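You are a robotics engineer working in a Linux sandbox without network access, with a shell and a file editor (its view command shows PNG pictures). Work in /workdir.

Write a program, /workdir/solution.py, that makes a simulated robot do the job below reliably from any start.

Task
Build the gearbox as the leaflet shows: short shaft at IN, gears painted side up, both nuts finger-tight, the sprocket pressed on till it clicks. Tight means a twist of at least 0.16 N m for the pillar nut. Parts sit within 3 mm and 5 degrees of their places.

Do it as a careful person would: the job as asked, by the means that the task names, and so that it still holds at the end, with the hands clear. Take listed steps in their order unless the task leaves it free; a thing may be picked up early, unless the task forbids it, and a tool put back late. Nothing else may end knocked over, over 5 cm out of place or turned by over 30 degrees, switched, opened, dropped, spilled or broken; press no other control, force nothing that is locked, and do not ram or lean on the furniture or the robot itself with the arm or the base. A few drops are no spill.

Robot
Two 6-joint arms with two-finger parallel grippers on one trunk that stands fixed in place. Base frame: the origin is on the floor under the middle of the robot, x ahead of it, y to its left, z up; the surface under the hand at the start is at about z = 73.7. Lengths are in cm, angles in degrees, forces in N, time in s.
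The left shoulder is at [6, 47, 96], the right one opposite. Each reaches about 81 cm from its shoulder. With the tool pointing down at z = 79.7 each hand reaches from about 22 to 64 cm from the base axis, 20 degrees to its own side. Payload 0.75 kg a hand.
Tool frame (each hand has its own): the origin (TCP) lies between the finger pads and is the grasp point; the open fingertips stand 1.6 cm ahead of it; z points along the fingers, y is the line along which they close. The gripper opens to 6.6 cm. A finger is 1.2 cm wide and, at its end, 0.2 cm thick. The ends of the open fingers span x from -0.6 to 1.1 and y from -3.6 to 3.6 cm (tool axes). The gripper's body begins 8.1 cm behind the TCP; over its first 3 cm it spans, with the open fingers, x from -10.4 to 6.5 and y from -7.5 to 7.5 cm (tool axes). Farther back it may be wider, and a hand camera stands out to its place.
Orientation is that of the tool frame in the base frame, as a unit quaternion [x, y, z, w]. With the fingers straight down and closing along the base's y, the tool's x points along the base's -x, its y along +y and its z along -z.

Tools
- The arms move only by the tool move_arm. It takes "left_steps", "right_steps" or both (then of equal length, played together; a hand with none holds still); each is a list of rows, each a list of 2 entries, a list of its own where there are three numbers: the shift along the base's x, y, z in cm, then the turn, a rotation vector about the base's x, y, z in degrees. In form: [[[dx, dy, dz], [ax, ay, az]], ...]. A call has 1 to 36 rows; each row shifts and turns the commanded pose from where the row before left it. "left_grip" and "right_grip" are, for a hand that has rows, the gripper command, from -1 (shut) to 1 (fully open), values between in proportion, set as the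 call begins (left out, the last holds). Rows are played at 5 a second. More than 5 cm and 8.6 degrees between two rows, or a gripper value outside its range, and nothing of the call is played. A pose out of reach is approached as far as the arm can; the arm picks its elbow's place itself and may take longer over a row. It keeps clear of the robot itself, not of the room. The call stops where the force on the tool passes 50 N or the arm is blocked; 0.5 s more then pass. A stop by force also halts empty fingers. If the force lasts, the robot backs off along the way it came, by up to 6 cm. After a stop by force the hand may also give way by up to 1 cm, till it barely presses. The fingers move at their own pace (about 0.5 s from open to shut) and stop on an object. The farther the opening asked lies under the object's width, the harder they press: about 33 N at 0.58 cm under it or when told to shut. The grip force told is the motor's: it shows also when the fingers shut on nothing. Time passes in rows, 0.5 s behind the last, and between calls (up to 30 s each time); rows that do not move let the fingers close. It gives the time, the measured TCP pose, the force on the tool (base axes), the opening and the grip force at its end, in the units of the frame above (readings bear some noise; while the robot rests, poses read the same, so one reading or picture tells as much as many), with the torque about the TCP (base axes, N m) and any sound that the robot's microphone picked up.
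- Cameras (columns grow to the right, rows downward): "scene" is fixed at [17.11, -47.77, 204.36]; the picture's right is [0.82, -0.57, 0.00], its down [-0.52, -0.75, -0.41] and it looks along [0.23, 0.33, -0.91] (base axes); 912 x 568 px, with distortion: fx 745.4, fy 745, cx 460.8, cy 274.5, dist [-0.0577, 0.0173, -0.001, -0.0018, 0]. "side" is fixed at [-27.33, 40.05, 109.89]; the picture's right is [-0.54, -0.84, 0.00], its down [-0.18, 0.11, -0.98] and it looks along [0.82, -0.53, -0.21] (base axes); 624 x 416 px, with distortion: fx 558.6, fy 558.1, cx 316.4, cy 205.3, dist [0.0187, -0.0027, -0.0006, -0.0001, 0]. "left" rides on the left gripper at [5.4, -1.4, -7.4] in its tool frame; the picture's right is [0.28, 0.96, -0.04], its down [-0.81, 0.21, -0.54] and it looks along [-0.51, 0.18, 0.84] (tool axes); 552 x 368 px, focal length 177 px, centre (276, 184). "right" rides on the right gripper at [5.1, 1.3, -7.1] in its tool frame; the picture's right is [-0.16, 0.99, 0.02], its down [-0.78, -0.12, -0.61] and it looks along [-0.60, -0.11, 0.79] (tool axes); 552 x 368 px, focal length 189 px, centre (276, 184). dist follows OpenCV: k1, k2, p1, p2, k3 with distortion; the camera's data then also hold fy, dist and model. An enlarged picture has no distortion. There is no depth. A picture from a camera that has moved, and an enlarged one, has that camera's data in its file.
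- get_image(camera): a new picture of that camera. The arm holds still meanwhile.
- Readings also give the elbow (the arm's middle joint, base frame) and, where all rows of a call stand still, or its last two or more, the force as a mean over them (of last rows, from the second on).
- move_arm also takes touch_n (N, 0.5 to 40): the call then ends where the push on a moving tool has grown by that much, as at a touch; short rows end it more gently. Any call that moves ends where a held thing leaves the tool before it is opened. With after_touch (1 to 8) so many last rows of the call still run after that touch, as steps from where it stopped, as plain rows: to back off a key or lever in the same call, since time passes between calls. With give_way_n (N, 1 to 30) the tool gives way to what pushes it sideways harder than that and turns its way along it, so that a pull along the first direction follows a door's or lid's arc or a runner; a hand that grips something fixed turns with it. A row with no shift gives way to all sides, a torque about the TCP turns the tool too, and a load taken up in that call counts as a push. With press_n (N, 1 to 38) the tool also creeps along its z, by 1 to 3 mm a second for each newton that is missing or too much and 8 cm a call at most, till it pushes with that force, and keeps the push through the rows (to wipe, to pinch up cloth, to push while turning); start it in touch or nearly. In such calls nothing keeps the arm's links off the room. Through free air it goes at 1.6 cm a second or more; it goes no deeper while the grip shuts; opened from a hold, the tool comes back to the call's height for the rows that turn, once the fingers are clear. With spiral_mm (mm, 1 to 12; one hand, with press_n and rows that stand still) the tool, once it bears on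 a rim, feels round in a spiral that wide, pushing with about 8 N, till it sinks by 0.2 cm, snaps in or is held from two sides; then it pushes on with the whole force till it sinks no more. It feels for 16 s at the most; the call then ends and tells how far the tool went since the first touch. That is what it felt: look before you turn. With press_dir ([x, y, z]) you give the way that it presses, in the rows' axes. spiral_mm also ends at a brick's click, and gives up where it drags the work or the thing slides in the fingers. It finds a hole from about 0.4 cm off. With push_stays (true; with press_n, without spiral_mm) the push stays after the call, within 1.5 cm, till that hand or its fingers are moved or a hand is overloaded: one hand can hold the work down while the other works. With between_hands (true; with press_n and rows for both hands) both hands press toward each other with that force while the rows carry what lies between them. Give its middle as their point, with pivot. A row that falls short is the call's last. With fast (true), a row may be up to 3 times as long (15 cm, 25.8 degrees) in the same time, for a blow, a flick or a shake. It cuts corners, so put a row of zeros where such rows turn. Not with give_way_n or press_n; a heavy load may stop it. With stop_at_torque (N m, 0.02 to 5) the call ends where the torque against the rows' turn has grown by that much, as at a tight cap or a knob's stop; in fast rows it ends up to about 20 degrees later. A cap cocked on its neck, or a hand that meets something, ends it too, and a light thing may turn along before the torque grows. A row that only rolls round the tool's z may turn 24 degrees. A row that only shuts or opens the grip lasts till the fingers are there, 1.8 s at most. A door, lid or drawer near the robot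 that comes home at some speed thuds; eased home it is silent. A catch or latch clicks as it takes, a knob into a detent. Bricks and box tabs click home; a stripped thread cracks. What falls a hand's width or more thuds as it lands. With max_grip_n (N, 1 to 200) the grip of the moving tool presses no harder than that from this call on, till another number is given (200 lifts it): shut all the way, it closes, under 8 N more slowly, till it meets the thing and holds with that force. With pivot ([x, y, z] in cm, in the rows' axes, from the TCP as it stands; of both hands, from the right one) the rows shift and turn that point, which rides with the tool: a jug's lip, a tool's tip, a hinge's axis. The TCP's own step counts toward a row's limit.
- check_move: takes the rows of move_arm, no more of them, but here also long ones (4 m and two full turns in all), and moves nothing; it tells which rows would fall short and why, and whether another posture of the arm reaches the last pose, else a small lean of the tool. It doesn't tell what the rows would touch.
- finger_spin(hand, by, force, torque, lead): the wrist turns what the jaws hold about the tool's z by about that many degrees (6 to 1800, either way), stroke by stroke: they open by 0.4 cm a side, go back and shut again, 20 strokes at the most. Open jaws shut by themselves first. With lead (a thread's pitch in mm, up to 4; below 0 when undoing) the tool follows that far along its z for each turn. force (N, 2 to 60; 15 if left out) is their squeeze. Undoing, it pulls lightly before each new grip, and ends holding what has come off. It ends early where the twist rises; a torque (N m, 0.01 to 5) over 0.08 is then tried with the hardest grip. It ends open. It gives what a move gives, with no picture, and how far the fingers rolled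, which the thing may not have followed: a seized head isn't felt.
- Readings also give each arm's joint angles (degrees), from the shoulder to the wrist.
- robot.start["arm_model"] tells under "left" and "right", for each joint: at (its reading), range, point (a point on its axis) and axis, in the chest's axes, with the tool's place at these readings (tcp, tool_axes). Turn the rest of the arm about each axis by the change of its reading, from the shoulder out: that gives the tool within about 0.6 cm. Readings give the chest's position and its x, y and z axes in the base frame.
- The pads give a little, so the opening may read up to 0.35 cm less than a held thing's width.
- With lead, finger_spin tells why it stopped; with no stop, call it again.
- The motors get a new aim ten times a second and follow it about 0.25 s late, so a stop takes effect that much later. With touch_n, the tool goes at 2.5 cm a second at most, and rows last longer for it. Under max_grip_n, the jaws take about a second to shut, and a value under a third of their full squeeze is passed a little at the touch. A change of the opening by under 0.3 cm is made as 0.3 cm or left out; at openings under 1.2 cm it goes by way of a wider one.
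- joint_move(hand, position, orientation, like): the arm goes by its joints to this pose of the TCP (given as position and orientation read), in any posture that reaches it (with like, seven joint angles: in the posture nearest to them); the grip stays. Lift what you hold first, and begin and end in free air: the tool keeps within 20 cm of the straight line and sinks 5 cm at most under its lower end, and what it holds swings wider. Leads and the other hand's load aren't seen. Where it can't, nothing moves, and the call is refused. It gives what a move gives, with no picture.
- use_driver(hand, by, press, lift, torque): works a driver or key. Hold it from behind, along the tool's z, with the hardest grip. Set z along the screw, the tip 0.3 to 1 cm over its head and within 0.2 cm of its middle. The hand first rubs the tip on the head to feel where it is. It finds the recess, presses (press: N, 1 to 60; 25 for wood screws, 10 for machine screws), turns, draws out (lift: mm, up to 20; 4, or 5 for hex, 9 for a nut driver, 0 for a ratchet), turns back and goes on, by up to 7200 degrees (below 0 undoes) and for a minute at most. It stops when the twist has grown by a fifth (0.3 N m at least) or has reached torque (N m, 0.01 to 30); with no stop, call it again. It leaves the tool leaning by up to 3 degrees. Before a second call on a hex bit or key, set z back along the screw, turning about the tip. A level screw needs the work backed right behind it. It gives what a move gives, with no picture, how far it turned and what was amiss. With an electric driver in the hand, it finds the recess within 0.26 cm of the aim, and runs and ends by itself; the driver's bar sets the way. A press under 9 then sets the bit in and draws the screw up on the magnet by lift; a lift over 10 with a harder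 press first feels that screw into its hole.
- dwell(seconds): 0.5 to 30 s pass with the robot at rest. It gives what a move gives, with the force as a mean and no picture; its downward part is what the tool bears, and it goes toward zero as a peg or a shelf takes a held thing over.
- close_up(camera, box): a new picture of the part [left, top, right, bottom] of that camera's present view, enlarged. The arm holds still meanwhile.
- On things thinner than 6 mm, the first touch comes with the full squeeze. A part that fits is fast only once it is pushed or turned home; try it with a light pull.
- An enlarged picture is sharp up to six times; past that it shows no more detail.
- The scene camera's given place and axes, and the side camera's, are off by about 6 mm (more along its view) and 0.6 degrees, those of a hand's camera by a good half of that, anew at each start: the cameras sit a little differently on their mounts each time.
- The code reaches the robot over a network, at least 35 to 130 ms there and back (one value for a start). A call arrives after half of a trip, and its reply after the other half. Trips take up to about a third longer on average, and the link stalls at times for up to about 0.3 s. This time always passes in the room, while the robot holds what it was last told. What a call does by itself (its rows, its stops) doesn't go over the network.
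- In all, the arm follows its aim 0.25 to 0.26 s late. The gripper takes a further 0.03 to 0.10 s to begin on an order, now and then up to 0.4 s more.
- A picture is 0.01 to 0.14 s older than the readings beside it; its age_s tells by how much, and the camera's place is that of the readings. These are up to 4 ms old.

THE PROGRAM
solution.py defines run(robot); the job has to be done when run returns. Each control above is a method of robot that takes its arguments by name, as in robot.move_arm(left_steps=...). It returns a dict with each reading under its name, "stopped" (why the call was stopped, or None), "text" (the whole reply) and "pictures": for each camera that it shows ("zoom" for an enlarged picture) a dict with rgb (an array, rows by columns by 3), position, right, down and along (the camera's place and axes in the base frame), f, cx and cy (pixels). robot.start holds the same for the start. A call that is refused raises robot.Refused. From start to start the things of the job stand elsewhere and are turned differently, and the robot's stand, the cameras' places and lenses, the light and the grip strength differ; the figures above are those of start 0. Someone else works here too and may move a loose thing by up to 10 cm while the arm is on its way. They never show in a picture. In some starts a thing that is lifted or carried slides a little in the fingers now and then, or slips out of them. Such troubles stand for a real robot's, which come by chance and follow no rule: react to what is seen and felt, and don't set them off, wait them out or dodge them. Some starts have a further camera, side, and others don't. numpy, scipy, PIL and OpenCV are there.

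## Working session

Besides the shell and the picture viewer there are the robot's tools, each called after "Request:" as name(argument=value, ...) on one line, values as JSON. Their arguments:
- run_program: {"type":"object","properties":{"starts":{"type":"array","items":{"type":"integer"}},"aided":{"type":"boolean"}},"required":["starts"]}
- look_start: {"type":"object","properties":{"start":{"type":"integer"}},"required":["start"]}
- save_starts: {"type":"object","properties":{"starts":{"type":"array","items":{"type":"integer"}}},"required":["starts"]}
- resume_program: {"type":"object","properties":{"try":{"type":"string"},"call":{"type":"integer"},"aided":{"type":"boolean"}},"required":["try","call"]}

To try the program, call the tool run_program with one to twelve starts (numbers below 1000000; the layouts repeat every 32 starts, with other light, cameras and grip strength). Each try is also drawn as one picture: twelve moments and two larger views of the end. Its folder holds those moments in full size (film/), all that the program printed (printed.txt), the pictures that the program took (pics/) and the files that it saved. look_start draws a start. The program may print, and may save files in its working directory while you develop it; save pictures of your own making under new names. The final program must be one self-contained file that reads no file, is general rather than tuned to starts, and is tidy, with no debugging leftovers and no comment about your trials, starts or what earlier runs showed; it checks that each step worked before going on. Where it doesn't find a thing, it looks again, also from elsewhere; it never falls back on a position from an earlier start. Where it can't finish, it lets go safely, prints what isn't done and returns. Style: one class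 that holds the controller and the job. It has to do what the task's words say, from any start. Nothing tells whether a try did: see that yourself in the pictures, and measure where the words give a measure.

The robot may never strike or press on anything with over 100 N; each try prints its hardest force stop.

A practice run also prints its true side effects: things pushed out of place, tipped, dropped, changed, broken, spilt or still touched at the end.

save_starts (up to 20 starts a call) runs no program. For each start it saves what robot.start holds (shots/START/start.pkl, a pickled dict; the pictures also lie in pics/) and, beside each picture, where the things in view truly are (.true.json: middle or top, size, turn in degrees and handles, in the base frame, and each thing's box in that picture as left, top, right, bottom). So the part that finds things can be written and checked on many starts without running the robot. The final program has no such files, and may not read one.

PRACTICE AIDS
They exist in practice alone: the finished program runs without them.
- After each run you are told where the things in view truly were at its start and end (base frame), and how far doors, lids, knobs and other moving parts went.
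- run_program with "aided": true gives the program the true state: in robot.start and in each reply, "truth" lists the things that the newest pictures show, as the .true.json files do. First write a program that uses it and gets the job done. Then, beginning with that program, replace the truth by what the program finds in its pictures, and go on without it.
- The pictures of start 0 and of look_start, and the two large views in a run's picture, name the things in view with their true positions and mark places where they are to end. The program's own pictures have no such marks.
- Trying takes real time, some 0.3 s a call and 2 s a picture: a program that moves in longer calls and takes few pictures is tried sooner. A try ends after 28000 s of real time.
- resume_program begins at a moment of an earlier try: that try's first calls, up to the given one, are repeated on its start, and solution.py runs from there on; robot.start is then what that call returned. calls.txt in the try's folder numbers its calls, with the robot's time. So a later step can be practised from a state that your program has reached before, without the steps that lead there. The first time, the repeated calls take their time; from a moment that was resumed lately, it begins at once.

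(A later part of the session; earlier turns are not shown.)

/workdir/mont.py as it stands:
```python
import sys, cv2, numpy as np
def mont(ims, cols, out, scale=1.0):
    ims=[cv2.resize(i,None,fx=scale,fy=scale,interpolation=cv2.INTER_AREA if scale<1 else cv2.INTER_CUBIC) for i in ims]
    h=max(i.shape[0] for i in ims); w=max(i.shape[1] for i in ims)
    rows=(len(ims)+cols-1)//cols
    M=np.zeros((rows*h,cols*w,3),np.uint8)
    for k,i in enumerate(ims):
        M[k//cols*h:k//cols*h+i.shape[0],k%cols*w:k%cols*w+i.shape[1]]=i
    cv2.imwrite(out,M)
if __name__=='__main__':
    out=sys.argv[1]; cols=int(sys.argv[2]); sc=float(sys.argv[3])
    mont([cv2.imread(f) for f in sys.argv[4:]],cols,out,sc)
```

```bash
cd /workdir && ls && cp -r src tmp/src_v9 && cat src/45_sight* && cat src/70_job*
```

```text
build.py
cal.py
core.py
dev
dl.py
e1.py
e2.py
e3.py
e4.py
e5.py
e6.py
ed.py
explib.py
final.py
mont.py
pics
runs
shots
show.sh
solution.py
src
start0
stats.py
sum.sh
t1.py
t10.py
t11.py
t12.py
t13.py
t14.py
t15.py
t16.py
t2.py
t20.py
t21.py
t22.py
t23.py
t24.py
t25.py
t26.py
t27.py
t28.py
t29.py
t3.py
t30.py
t31.py
t32.py
t33.py
t34.py
t35.py
t36.py
t37.py
t38.py
t39.py
t4.py
t40.py
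t41.py
t42.py
t43.py
t44.py
t45.py
t46.py
t47.py
t48.py
t49.py
t5.py
t50.py
t51.py
t52.py
t53.py
t54.py
t55.py
t56.py
t57.py
t58.py
t59.py
t6.py
t60.py
t61.py
t7.py
t8.py
t9.py
tmp
    # ------------------------------------------------------------------ hand cameras

    def solids(self, skip=None, stages=("loose", "fitted")):
        """The housing and the parts at rest, in the base frame."""
        groups = [set_up(HOUSING_SOLIDS, self.housing, self.scale)]
        groups += [set_up(part.solids, part.frame, self.scale) for part in self.parts
                   if part.stage in stages and part.frame is not None
                   and (skip is None or part.guises is not skip.guises)]
        return np.vstack(groups)

    def model_of(self, edges, own=(), frame=None, others=()):
        """The edge model of a thing at true size, less what it or the other solids hide."""
        def model(eye):
            rows = in_sight(edges(eye / self.scale), eye / self.scale, own) * ([self.scale] * 3 + [1] * 6)
            return in_sight(rows, eye, set_up(others, inverse(frame), 1)) if len(others) else rows
        return model

    def camera(self, arm):
        return self.tool(arm) @ arm.mount

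    def snap(self, arm, place=None, radius=3.0):
        """A picture of the hand camera, enlarged around a place if one is given."""
        if place is None:
            arm.lens = view_of(self.call("get_image", camera=arm.hand)["pictures"][arm.hand])
            return arm.lens
        point = carry(inverse(self.camera(arm)), place)
        size = np.array(arm.lens.masked.shape[::-1])
        half = size * np.clip(arm.lens.focal[1] * radius * length(point) / point[2] ** 2 / size[1], 1 / 12, 1 / 2)
        middle = np.clip(project(arm.lens, point), half, size - half)
        box = [int(edge) for edge in np.r_[middle - half, middle + half]]
        return view_of(self.call("close_up", camera=arm.hand, box=box)["pictures"]["zoom"])

    def views_of(self, arm, place, radius):
        """A wide and an enlarged picture, without what the fingers hide."""
        views = [self.snap(arm), self.snap(arm, place, radius)]
        frame, opening = inverse(arm.mount), self.opening(arm)
        for sign in (1, -1):
            for points in ([finger_corners(opening, sign, back) for back in (0, 6)], finger_root(opening, sign)):
                views = [masking(view, carry(frame, points), length(carry(frame, NIP)) - 1.1) for view in views]
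        return views

    def measure_mount(self, arm):
        """Finds where the camera truly sits on the hand, from the outline of the open fingers."""
        self.snap(arm)
        view = self.snap(arm, carry(self.tool(arm), UP), 3.6)
        rows, prior = finger_edges(self.opening(arm)), inverse(arm.mount)
        shifts = [np.zeros(3), *(0.4 * np.eye(3)), *(-0.4 * np.eye(3))]
        fit = max((fit_edges([view], lambda eye: rows, pose(shift) @ prior, [0.3] * 6, (30, 20, 12, 8, 5, 3, 2), prior)
                   for shift in shifts), key=lambda fit: fit.support)
        self.note("mount", arm.hand, fit.support, (fit.frame @ arm.mount)[:3, 3])
        if fit.support > 0.75:
            arm.mount = inverse(fit.frame)
        return fit.support > 0.75

    def sight_housing(self, arm, views, rough=False):
        """Matches the housing in the pictures and refines the housing's pose, its scale and the arm's errors."""
        model = self.model_of(housing_edges, (), self.housing, self.solids(stages=("fitted",)))
        guess = inverse(self.camera(arm)) @ self.housing
        if rough:
            guess = self.search(views[:1], model, guess, 2.7, 3.5, 12.5, 0.2, np.arange(-9, 10, 1.5))[0].frame
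        fit = fit_edges(views[:1], model, guess, [1, 1, 1, 4, 4, 4], (8, 6, 4, 3) if rough else (5, 4, 3))
        fit = fit_edges(views, model, fit.frame, [1, 1, 1, 4, 4, 4], (3, 2))
        self.note("housing", arm.hand, "%.2f" % fit.support, fit.count, (inverse(guess) @ fit.frame)[:3, 3], turn_of(inverse(guess) @ fit.frame))
        if fit.count > 200 and fit.support <= 0.6 and not rough:
            return self.sight_housing(arm, views, rough=True)
        return fit.count > 70 and fit.support > 0.6 and self.learn(arm, fit)

    def learn(self, arm, fit):
        """One step of a Kalman filter over the housing's pose, the kit's scale and the joints' errors."""
        motors = self.motors(arm)
        loads = self.loads(arm, motors)
        own = slice(5, 17) if arm.side > 0 else slice(17, 29)

        def mismatch(change, wobble=np.zeros(6)):
            errors = arm.errors + change[own]
            tool = self.forward(arm, motors + errors[:6] + errors[6:] * loads) @ pose(wobble[:3], turn(wobble[3:]))
            expected = inverse(tool @ arm.mount) @ pose(change[:3]) @ self.housing @ about_z(change[3])
            expected[:3, 3] /= 1 + change[4] / self.scale
            gap = inverse(fit.frame) @ expected
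            return np.r_[gap[:3, 3], turn_of(gap)]

        change = np.zeros(len(self.doubt))
        for _ in range(2):
            gap = mismatch(change)
            slopes = np.array([mismatch(change + nudge) - gap for nudge in 1e-4 * np.eye(len(change))]).T / 1e-4
            shake = np.array([mismatch(change, wobble) - gap for wobble in np.diag([0.025] * 3 + [0.1] * 3)]).T
            expected = slopes @ self.doubt @ slopes.T + shake @ shake.T + 4 * fit.spread
            gain = self.doubt @ slopes.T @ np.linalg.inv(expected)
            gap -= slopes @ change
            change = -gain @ gap
        self.note("learn", "%.1f" % (gap @ np.linalg.solve(expected, gap)), self.housing[:3, 3], "%.4f" % self.scale)
        if gap @ np.linalg.solve(expected, gap) > 150:
            return False
        self.doubt = self.doubt - gain @ expected @ gain.T
        self.doubt[own, own] += np.diag([0.0001] * 3 + [0.0004] * 3 + [0] * 6)
        self.housing = pose(change[:3]) @ self.housing @ about_z(change[3])
        self.scale += change[4]
        for each, errors in zip(self.arms, change[5:].reshape(2, -1)):
            each.errors = each.errors + errors
        return True

    @staticmethod
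    def search(views, model, frame, level, reach, size, step, yaws=(0,)):
        """Slides a model over the plane that it stands on."""
        return matches(plan_of(views, frame @ pose(UP * level), reach + size, step), model, level, reach, yaws)

    def colour_of(self, views, part, frame):
        """The colour of a part's upper face, if it stands at a pose in the camera's frame."""
        points = carry(frame, circle(*part.face)[:, :3] * self.scale)
        colours = np.vstack([sample(view.image, project(view, points))[visible(view, points)] for view in views])
        return np.median(colours, 0) if len(colours) else np.zeros(3)

    def judge(self, views, part, found):
        """Marks down the matches of a part that have another colour."""
        for match in found:
            match.score *= 1 if paint_of(self.colour_of(views, part, match.frame)) == part.paint else 0.45
        return sorted(found, key=lambda match: -match.score)

    def calibrate(self, arm):
        """Looks at the housing from several postures to learn the arm's errors."""
        outward = heading(self.housing[:3, 3] - arm.shoulder)
        mounted, sightings = False, 0
        for toward, lean, x, y, z in ((-35, 30, -6, 6, 16), (-75, 35, -9, 3, 20), (-25, 25, 2, 8, 15),
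                                      (-30, 40, -5, -6, 15), (30, 30, -2, 0, 15), (70, 35, -8, 8, 18),
                                      (-50, 30, -4, 10, 17), (-20, 35, -8, 0, 17), (-60, 25, 0, 4, 16)):
            place = carry(self.housing, [x, arm.side * y, 0])
            tool = self.hover(arm, leaning(place, outward + arm.side * toward, lean), z)
            if sightings >= 6 or self.awkwardness(arm, tool) == np.inf:
                continue
            self.reach_for(arm, tool, grip=6.6)
            mounted = mounted or self.measure_mount(arm)
            if mounted:
                sightings += self.sight_housing(arm, self.views_of(arm, carry(self.housing, UP * 3), 10), rough=True)
        return sightings >= 3

    def look(self, arm, place, radius):
        """Takes pictures of a place, and refreshes the held part's pose and the calibration with them."""
        views = free = self.views_of(arm, place, radius)
        if arm.held:
            self.check_hold(arm, views)
            free = [masking(view, carry(inverse(arm.mount) @ arm.hold, self.outline(arm.held))) for view in views]
        self.sight_housing(arm, free)
        return views

    def spot(self, arm, part, reach, guises=()):
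        """Finds a part within some reach of where it is thought to be; given its guises, also how it rests."""
        views = self.look(arm, carry(part.frame, UP * part.height * self.scale), self.size_of(part) + reach + 0.3)
        others, sightings = np.vstack([self.solids(part), *self.fixtures]), []
        for guise in guises or [part]:
            model = self.model_of(guise.edges, guise.solids, part.frame, others)
            yaws = np.arange(-18, 19, 3) if guise.period >= 180 and not guises else self.yaws_of(guise)
            found = self.search(views, model, inverse(self.camera(arm)) @ part.frame, guise.height * self.scale,
                                reach, self.size_of(guise) + 1, 0.05, yaws)
            best = self.judge(views, guise, found)[0]
            freedom = [1, 1, 0.01 if guise.roll > 0 and reach > 1 else 0.3, 0.001, 0.001, 5]
            fit = fit_edges(views[1:], model, best.frame, freedom, (5, 4, 3, 2))
            self.note("spot", part.name, guise.roll, "%.2f %.2f" % (best.score, fit.support), fit.count, (self.camera(arm) @ fit.frame)[:3, 3], (self.camera(arm) @ fit.frame - part.frame)[:3, 3])
            if best.score > 0.4 and fit.support > guise.proof * (0.6 if guise.roll > 0 and not guises else 1):
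                sightings.append((best.score + fit.support, guise, self.camera(arm) @ fit.frame))
        if not sightings:
            self.misleading.append(part.frame)
            raise Setback(f"the {part.name} is not where it was")
        assume(part, *max(sightings, key=lambda sighting: sighting[0])[1:])

    def find_jammed(self, arm, part, seat):
        """The pose of a part at a seat or socket, in whose mouth it may have jammed at a slant; else None."""
        entry, height = self.entry_height(part), part.height * self.scale
        views = self.look(arm, carry(seat, UP * (entry + height / 2)), self.size_of(part) + height / 2 + 1.4)
        seat, model = inverse(self.camera(arm)) @ seat, self.model_of(part.edges, part.solids)
        guesses = [seat] + [seat @ pose(UP * entry, turn(slant)) @ pose(-UP * min(0.7, height / 4)) @ about_z(yaw)
                            for slant in np.mgrid[-40:41:5, -40:41:5, :1].reshape(3, -1).T if length(slant) < 42
                            for yaw in (self.yaws_of(part)[::2] if part.period < 180 else [0])]
        fit = max((fit_edges(views[1:], model, guess, [0.15, 0.15, 0.4, 3, 3, 3], (12, 8, 5, 3, 2))
                   for guess in guesses), key=merit)
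        self.note("jammed", part.name, fit.support, fit.count, turn_of(inverse(seat) @ fit.frame), (inverse(seat) @ fit.frame)[:3, 3])
        return self.camera(arm) @ fit.frame if fit.support > part.proof + 0.07 and fit.count > 60 else None

    def spot_in_socket(self, arm, shaft):
        frame = self.find_jammed(arm, shaft, shaft.socket)
        if frame is None:
            self.misleading.append(shaft.socket)
            raise Setback(f"the {shaft.name} is not in its socket")
        shaft.frame = frame if slanted(frame) else shaft.socket

    def check_hold(self, arm, views):
        """Measures how the held part sits; it counts as tilted in the fingers only where that fits clearly better."""
        part, local = arm.held, pose(-NIP) @ arm.hold
        edges = self.model_of(part.edges, part.solids)
        prior = inverse(arm.mount) @ pose(NIP)

        def refit(freedom, starts):
            return max((fit_edges(views, lambda eye: moved(edges(carry(inverse(local), eye)), local), prior @ start,
                                  freedom, (14, 10, 7, 4, 3, 2), prior) for start in starts), key=merit)

        shifts = [pose((x, 0, z)) for x, z in ((0, 0), (0.4, 0), (-0.4, 0), (0, 0.4), (0, -0.4))]
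        spin = 1.5 if part.shape == "sprocket" else 0.3
        firm = refit([0.3, 0.1, 0.3, 0.3, 2 if part.shape == "plate" else 0.3, spin], shifts)
        top = pose(carry(local, UP * part.height * self.scale))
        tilts = [inverse(prior) @ firm.frame @ top @ about_y(sign * angle) @ inverse(top)
                 for angle in (3, 6, 9, 14, 20) for sign in (1, -1)]
        loose = refit([0.6, 0.15, 0.6, 0.3, 12, spin], shifts + tilts)
        fit = loose if merit(loose) > 1.15 * merit(firm) else firm
        arm.hold = arm.mount @ fit.frame @ local
        self.note("hold", "%.2f %.2f" % (firm.support, loose.support), fit.count, (inverse(prior) @ fit.frame)[:3, 3], turn_of(inverse(prior) @ fit.frame), turn_of(inverse(prior) @ loose.frame), self.truly(part, self.tool(arm) @ arm.hold))
        if fit.support < 0.8 * part.proof or self.opening(arm) < part.width * self.scale - 0.55:
            raise Setback(f"the {part.name} has slipped")

    def find_seated(self, arm, part, seat):
        """The pose of a part that stands straight on its seat or part way there; else None."""
        views = self.look(arm, carry(seat, UP * part.height * self.scale), self.size_of(part) + 1.2)
        fits = []
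        for height in np.arange(0, self.entry_height(part) + 0.3, 0.5):
            model = self.model_of(part.edges, part.solids, raised(seat, height), self.solids(part))
            frame = inverse(self.camera(arm)) @ raised(seat, height)
            yaws = np.arange(0, part.period if part.shape == "sprocket" else 1, 4)
            level, size = part.height * self.scale, self.size_of(part)
            guess = self.search(views, model, frame, level, 0.3, size + 1, 0.05, yaws)[0].frame
            fits.append(fit_edges(views[1:], model, guess, [0.1, 0.1, 0.4, 0.3, 0.3, 2], (6, 4, 3, 2)))
            if fits[-1].support > 0.85:
                break
        fit = max(fits, key=lambda fit: fit.support)
        offset = (inverse(seat) @ self.camera(arm) @ fit.frame)[:3, 3]
        self.note("seen", part.name, "%.2f" % fit.support, fit.count, offset, self.truly(part, self.camera(arm) @ fit.frame))
        return raised(seat, max(offset[2], 0)) if fit.support > part.proof and length(offset[:2]) < 0.35 else None

    def note(self, *things):
        pass

    def truly(self, *things):
        pass


    # ------------------------------------------------------------------ the job

    def inspect(self, part):
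        """Looks at a part's seat from above; gives how far over it the part stands, or None if it isn't there."""
        seat = self.seat_of(part)
        arm = self.busy
        if arm is None or length((self.camera(arm) - seat)[:2, 3]) > 5:
            arm = self.peer(carry(self.housing, part.seat * [1, 1, 0]), 14)
        else:
            self.set_grip(arm, 6.6)
        for find in (self.find_seated, self.find_jammed):
            frame = find(arm, upright(part), self.seat_of(part))
            if frame is not None:
                assume(part, part.guises[0], frame)
                part.stage = "fitted"
                return (frame - self.seat_of(part))[2, 3]
        return None

    def twins_of(self, part):
        """The loose parts of a part's kind whose places are known."""
        return [twin for twin in self.parts
                if twin.name == part.name and twin.stage == "loose" and twin.frame is not None]

    def handiest(self, part):
        """Plans how to fetch a loose part, which trades places with its twin if that is the handier one."""
        twins = self.twins_of(part)
        if not twins:
            self.misleading = []
            raise Setback(f"the {part.name} is nowhere to be seen")
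        for twin in twins if part.name in self.upset else ():
            if twin.frame is twin.socket:
                self.spot_in_socket(self.peer(twin.socket[:3, 3], 15), twin)
            else:
                self.spot(self.peer(twin.frame[:3, 3], 14), twin, 3.0, twin.guises)
        plan, twin = min(((self.plan_for(variant(twin, seat=part.seat), twin.frame), twin) for twin in twins),
                         key=lambda option: option[0].cost)
        own, other = variant(part, seat=twin.seat), variant(twin, seat=part.seat)
        vars(twin).update(vars(own))
        vars(part).update(vars(other))
        return plan

    def bring(self, part):
        """Takes a loose part to its seat, or to a better place on the table first."""
        plan = self.handiest(part)
        if part.roll < 0 and self.relay(part, rolling=True):
            return
        stuck = len(part.misses) > 2 or plan.cost > HOPELESS and self.hardship(part, part.frame) >= HOPELESS
        if part.roll or part.shape != "shaft":
            if stuck and self.rake(part):
                part.misses.clear()
                return
            if plan.cost > AWKWARD and self.relay(part):
                return
        self.deliver(part, plan)

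    def deliver(self, part, plan):
        if plan.cost == np.inf:
            raise Setback(f"the {part.name} is out of reach")
        self.note("=====", part.name, plan.arm.hand, plan.lean, "%.1f" % plan.cost)
        self.take(part, plan)
        self.clicked = False
        self.lower(plan.arm, self.thread_on(plan.arm, part))

    def reseat(self, part):
        """Grips a part that stands too high on its seat and presses it down."""
        plan = self.choose(part, part.frame, part.frame)
        if plan.cost == np.inf:
            raise Setback(f"the {part.name} is stuck out of reach")
        arm = plan.arm
        self.reach_for(arm, self.aloft(arm, plan.grasp), grip=part.width * self.scale + 1.2)
        self.pinch(arm, part, plan.grasp)
        self.lower(arm, self.tool_for(arm, self.seat_of(part), heading(plan.grasp[:3, 0])))

    def tamp(self, part):
        """Presses a push fit home with the fingertips, one on each side of the shaft."""
        straddle = variant(part, width=1.7, nip=UP * (part.height + 0.4))
        plan = self.choose(straddle, part.frame, part.frame)
        if plan.cost == np.inf:
            raise Setback(f"the {part.name} is stuck out of reach")
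        arm = plan.arm
        self.reach_for(arm, self.aloft(arm, plan.grasp), grip=6.6)
        self.look(arm, part.frame[:3, 3], 6)
        touching = pose(carry(part.frame, UP * part.height * self.scale) - carry(plan.grasp, HEEL)) @ plan.grasp
        arm.hold = inverse(touching) @ part.frame
        self.slide_to(arm, raised(touching, 2.4), grip=straddle.width * self.scale)
        self.settle_at(arm, raised(touching, 2.4), 0.15, 0.4)
        self.slide_to(arm, touching, 0.3, free=False)
        self.press_home(arm, part, self.seat_of(part) @ inverse(arm.hold), range(7, 32, 3))
        self.withdraw(arm)

    def secure(self, part):
        """Checks that a part is on its seat and makes it fast; tells whether it is done."""
        height = self.inspect(part)
        if height is None:
            part.frame, part.stage = None, "loose"
            raise Setback(f"the {part.name} is not on its seat")
        if slanted(part.frame):
            self.deliver(part, self.plan_for(part, part.frame))
            return False
        if part.shape == "nut":
            twist, height = self.tighten(part), self.inspect(part)
            return twist >= TIGHT and height is not None and height < 0.22
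        if height < 0.2 and (self.clicked or part.shape != "sprocket"):
            return True
        if part.shape in ("bearing", "sprocket"):
            self.tamp(part)
        else:
            self.reseat(part)
        return False

    def make_safe(self):
        """Puts down what the working hand holds and draws the hand clear."""
        arm = self.busy
        if arm is None:
            return
        if arm.held and self.opening(arm) < 0.5:
            arm.held.frame, arm.held.stage, arm.held = None, "loose", None
        if not arm.held and self.state[arm.hand + "_grip_force"] > 3:
            self.set_grip(arm, self.opening(arm) + 0.8)
        self.withdraw(arm)
        if arm.held:
            self.put_back(arm)

    def is_due(self, part):
        return part is next(each for each in self.parts if each.stage == "loose")

    def recover(self, parts):
        """Finds out how things stand after a setback.  A part that seems lost may be on its seat after all."""
        self.make_safe()
        for part in parts:
            self.upset.add(part.name)
            if part.stage == "loose" and (not self.is_due(part) or self.inspect(part) is None):
                self.survey(self.scan())

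    def persist(self, step, *parts, tries=14):
        """Repeats a step until it tells that it is done, and recovers from setbacks in between."""
        trouble = None
        for _ in range(tries):
            try:
                if trouble:
                    self.recover(parts)
                    trouble = None
                if step(*parts):
                    return
            except self.mishaps as mishap:
                trouble = mishap
                self.note("SETBACK", mishap, None if isinstance(mishap, Setback) else __import__("traceback").format_exc())
        raise Setback(trouble or "a part won't go home")

    def install(self, part):
        """Takes a part one step further; tells whether it is done."""
        if part.stage == "loose":
            self.bring(part)
        return part.stage == "fitted" and self.secure(part)

    def prepare(self):
        """Finds the housing, calibrates the arms on it, and finds the parts."""
        self.find_housing()
        views = self.scan()
        self.before, self.fixtures = self.latest, []
        self.able = [arm for arm in self.arms[::-1]
                     if length(self.housing[:3, 3] - arm.shoulder) < 92 and self.calibrate(arm)]
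        if not self.able:
            raise Setback("the hand cameras don't find the housing")
        self.align_scene(views)
        for beside in (0, -60):
            self.find_leaflet(views[0], beside)
        self.find_holder(views)
        self.survey(views)
        return True

    def bring_forward(self, part, rod):
        """Moves a part or its twin if it is shut in, or will be as the gearbox grows; tells whether nothing more can
        be done.  The rod, which it may borrow, is fitted anew if it has slipped."""
        if rod.stage == "loose":
            self.persist(self.install, rod)
        part.misses.append(None)
        for twin in self.twins_of(part) if part.misses.count(None) < 7 else ():
            now, later = (self.hardship(twin, twin.frame, foreseen) for foreseen in (False, True))
            if now >= HOPELESS and self.rake(twin, rod):
                return False
            if later >= min(now + 4, HOPELESS):
                self.relay(twin)
        part.misses.clear()
        return True

    def stand_clear(self):
        self.make_safe()
        if self.busy:
            self.travel(self.busy, WAITING)
        return True

    def build(self):
        todo = list(self.parts)
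        try:
            self.persist(self.prepare, tries=3)
            while todo:
                self.persist(self.install, todo[0])
                done = todo.pop(0)
                for part in todo if done.name == "long shaft" else ():
                    self.persist(self.bring_forward, part, done)
        except Setback as setback:
            print(f"Stopped, as {setback}. Not done: {', '.join(part.name for part in todo)}.")
        try:
            self.persist(self.stand_clear, tries=3)
        except Setback as setback:
            print(f"The hand could not be drawn clear, as {setback}.")
```

```bash
cd /workdir; cat dl.py; cat t59.py; cat dev/cock2.py; cat build.py
```

```text
# offline helpers
import json,glob,pickle,numpy as np,cv2,os
from scipy.spatial.transform import Rotation as Rot
np.set_printoptions(precision=2,suppress=True,linewidth=200)
def start(s): return pickle.load(open(f'/workdir/shots/{s}/start.pkl','rb'))
def truth(s):
    T={}
    for c in ['scene','left','right','side']:
        try: j=json.load(open(f'/workdir/shots/{s}/pics/000_{c}.true.json'))
        except: continue
        for t in j['things']: T[(t['name'],tuple(t['centre']))]=t
    return list(T.values())
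def loadpic(f):
    p=json.load(open(f[:-4]+'.json')); p['rgb']=cv2.imread(f)[:,:,::-1].copy()
    for k in('position','right','down','along'): p[k]=np.array(p[k])
    return p
def proj(p,P):
    d=np.asarray(P,float)-p['position']; z=d@p['along']; x=d@p['right']/z; y=d@p['down']/z
    if 'dist' in p:
        k1,k2,p1,p2,k3=p['dist']; r=x*x+y*y; k=1+k1*r+k2*r*r+k3*r**3
        x,y=x*k+2*p1*x*y+p2*(r+2*x*x),y*k+p1*(r+2*y*y)+2*p2*x*y
    return np.stack([p['cx']+p['f']*x,p['cy']+p.get('fy',p['f'])*y],-1)
def ortho(p,x0,x1,y0,y1,z,res):
    xs=np.arange(x1,x0,-res); ys=np.arange(y1,y0,-res)
    X,Y=np.meshgrid(xs,ys,indexing='ij'); uv=proj(p,np.stack([X,Y,0*X+z],-1)).astype(np.float32)-0.5
    return cv2.remap(p['rgb'],uv[...,0],uv[...,1],cv2.INTER_LINEAR)
def plot(series,out,W=1400,H=130,names=None):
    M=np.full((H*len(series),W,3),255,np.uint8)
    for k,S in enumerate(series):
        S=np.atleast_2d(np.array(S,float)); lo,hi=np.nanmin(S),np.nanmax(S)
        for s,c in zip(S,[(200,0,0),(0,0,200),(0,150,0),(0,0,0)]):
            P=np.stack([np.linspace(60,W-5,len(s)),H*k+H-8-(s-lo)/(hi-lo+1e-9)*(H-16)],1).astype(np.int32)
            cv2.polylines(M,[P],False,c,1,cv2.LINE_AA)
            for p in P: cv2.circle(M,tuple(map(int,p)),2,c,-1)
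        cv2.putText(M,'%.2f'%hi,(2,H*k+14),0,.4,(0,0,0)); cv2.putText(M,'%.2f'%lo,(2,H*k+H-5),0,.4,(0,0,0)); M[H*k]=150
        if names: cv2.putText(M,names[k],(2,H*k+H//2),0,.45,(0,0,0))
    cv2.imwrite(out,M)
class Run:
    def __init__(s,d):
        s.d=d if os.path.exists(d) else glob.glob('/workdir/runs/'+d+'*')[0]
        s.start,s.log=pickle.load(open(s.d+'/log.pkl','rb'))
        s.files=sorted([f for f in glob.glob(s.d+'/pics/*.png') if not os.path.basename(f).startswith('000')],key=lambda f:int(os.path.basename(f).split('_')[0]))
        s.pe=[e for e in s.log if 'pic' in e]; s.files=s.files[-len(s.pe):]
    def pic(s,i): return loadpic(s.files[i])
from mont import mont
def overlay(view,rows,frame,k=1,img=None,col=(0,0,255)):
    import core
    if img is None: img=cv2.resize(np.clip(view.image[:,:,::-1],0,255).astype(np.uint8),None,fx=k,fy=k,interpolation=cv2.INTER_CUBIC)
    px,n,_=core.draw_model(view,rows,frame)
    for p in px: cv2.circle(img,tuple(int(v) for v in np.round(((p+.5)*k-.5)*16)),14,col,-1,cv2.LINE_AA,4)
    return img
def world(run,mark):
    import core
    r=Run(run); d=pickle.loads(pickle.load(open(r.d+'/marks.pkl','rb'))[mark][1])
    class R: Refused=KeyError
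    f=lambda c:loadpic(sorted(glob.glob(r.d+f'/pics/*_{c}.png'))[0]); R.start=dict(r.start,pictures={c:f(c) for c in('left','right','scene')}); g=core.GearboxBuilder(R)
    vars(g).update(d['rest']); g.able=[g.arms[i] for i in d.get('able',[0,1])[::-1]]
    for a,b in zip(g.arms,d['arms']): vars(a).update(b); a.held=g.parts[a.held[0]] if a.held else None
    for p,b in zip(g.parts,d['parts']): p.frame,p.stage=b[:2]; p.socket=b[2] if len(b)>2 else b[0] if p.shape=='shaft' else None; vars(p).update(vars([q for q in p.guises if q.roll==(b[3] if len(b)>3 else 0)][0]))
    def replay(i):
        g.k=i
        def call(name,**k):
            e=r.pe[g.k]; p=r.pic(g.k); g.k+=1; g.state=e['state']; return dict(pictures={c:p for c in('left','right','zoom','scene')})
        g.call=call; g.state=r.pe[i]['state']
    g.replay=replay; g.note=print
    return r,g
def at_pic(r,g,i,after=True):
    "builder state as it was just after (or before) the look that starts with picture i"
    e=next(x for x in r.pe[i+after:] if x.get('snap')); d=pickle.loads(e['snap']); vars(g).update(d['rest'])
    for a,b in zip(g.arms,d['arms']): vars(a).update(b); a.held=g.parts[a.held[0]] if a.held else None
    for p,b in zip(g.parts,d['parts']): p.frame,p.stage=b[:2]; p.socket=b[2] if len(b)>2 else b[0] if p.shape=='shaft' else None; vars(p).update(vars([q for q in p.guises if q.roll==(b[3] if len(b)>3 else 0)][0]))
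    g.replay(i); return g.arms[r.pe[i]['args']['camera']=='right']
import dl,core,cv2,numpy as np,pickle,glob,sys,time,re
from core import *
if sys.argv[1]=='0':
    r,g=dl.world('runs/040_start74','p11')
    for i in (223,225):
        arm=dl.at_pic(r,g,i,False); t=time.time(); g.find_jammed(arm,g.parts[11],g.seat_of(g.parts[11])); print(time.time()-t)
for d in sorted(glob.glob('runs/040_*'))[int(sys.argv[1]):8:2]:
    r,g=dl.world(d,'p0'); k=-1; seen={}
    for l in open(d+'/out.txt'):
        w=l.split()
        if len(w)>3 and w[2]=='MARK' and re.fullmatch(r'p\d+',w[3]): k=int(w[3][1:])
        if len(w)>3 and w[2]=='seen': seen[k]=int(w[1][1:])-2
    o=[]
    g.note=lambda *a: a[0]=='jammed' and o.append('%s %.2f/%d'%(a[1][:9],a[2],a[3]))
    for k,j in ((0,2),(2,4),(5,7),(6,8),(7,9),(9,10),(10,11),(10,12),(10,13),(0,1)):
        arm=dl.at_pic(r,g,seen[k],False); g.find_jammed(arm,g.parts[j],g.seat_of(g.parts[j]))
    print(d,o)
def run(robot):
    x=Dev(robot)
    try:
        x.restore(); x.novelty=lambda *a:0.7; b=x.parts[FIRST]
        x.recover([b]); x.persist(x.install,b,tries=5)
    except Exception: traceback.print_exc()
    x.save()
import sys,glob,pickle,base64
fs=sorted(glob.glob('/workdir/src/*.py')); extra=''
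if len(sys.argv)>1: fs=fs[:-1]+['/workdir/dev/dev.py',f'/workdir/dev/{sys.argv[1]}.py']
if len(sys.argv)>2:
    d=glob.glob('/workdir/runs/'+sys.argv[2]+('' if 'start' in sys.argv[2] else '*'))[0]; n,b=pickle.load(open(d+'/marks.pkl','rb'))[sys.argv[3]]
    extra='SNAPN=%d\nSNAP=%r\nFIRST=%s\n'%(n,base64.b64encode(b),sys.argv[4] if len(sys.argv)>4 else sys.argv[3][1:] if sys.argv[3][1:].isdigit() else 0); print('resume',d,'call',n)
open('/workdir/solution.py','w').write(''.join(open(f).read() for f in fs)+extra)
open('/workdir/core.py','w').write(''.join(open(f).read() for f in sorted(glob.glob('/workdir/src/*.py'))))
```

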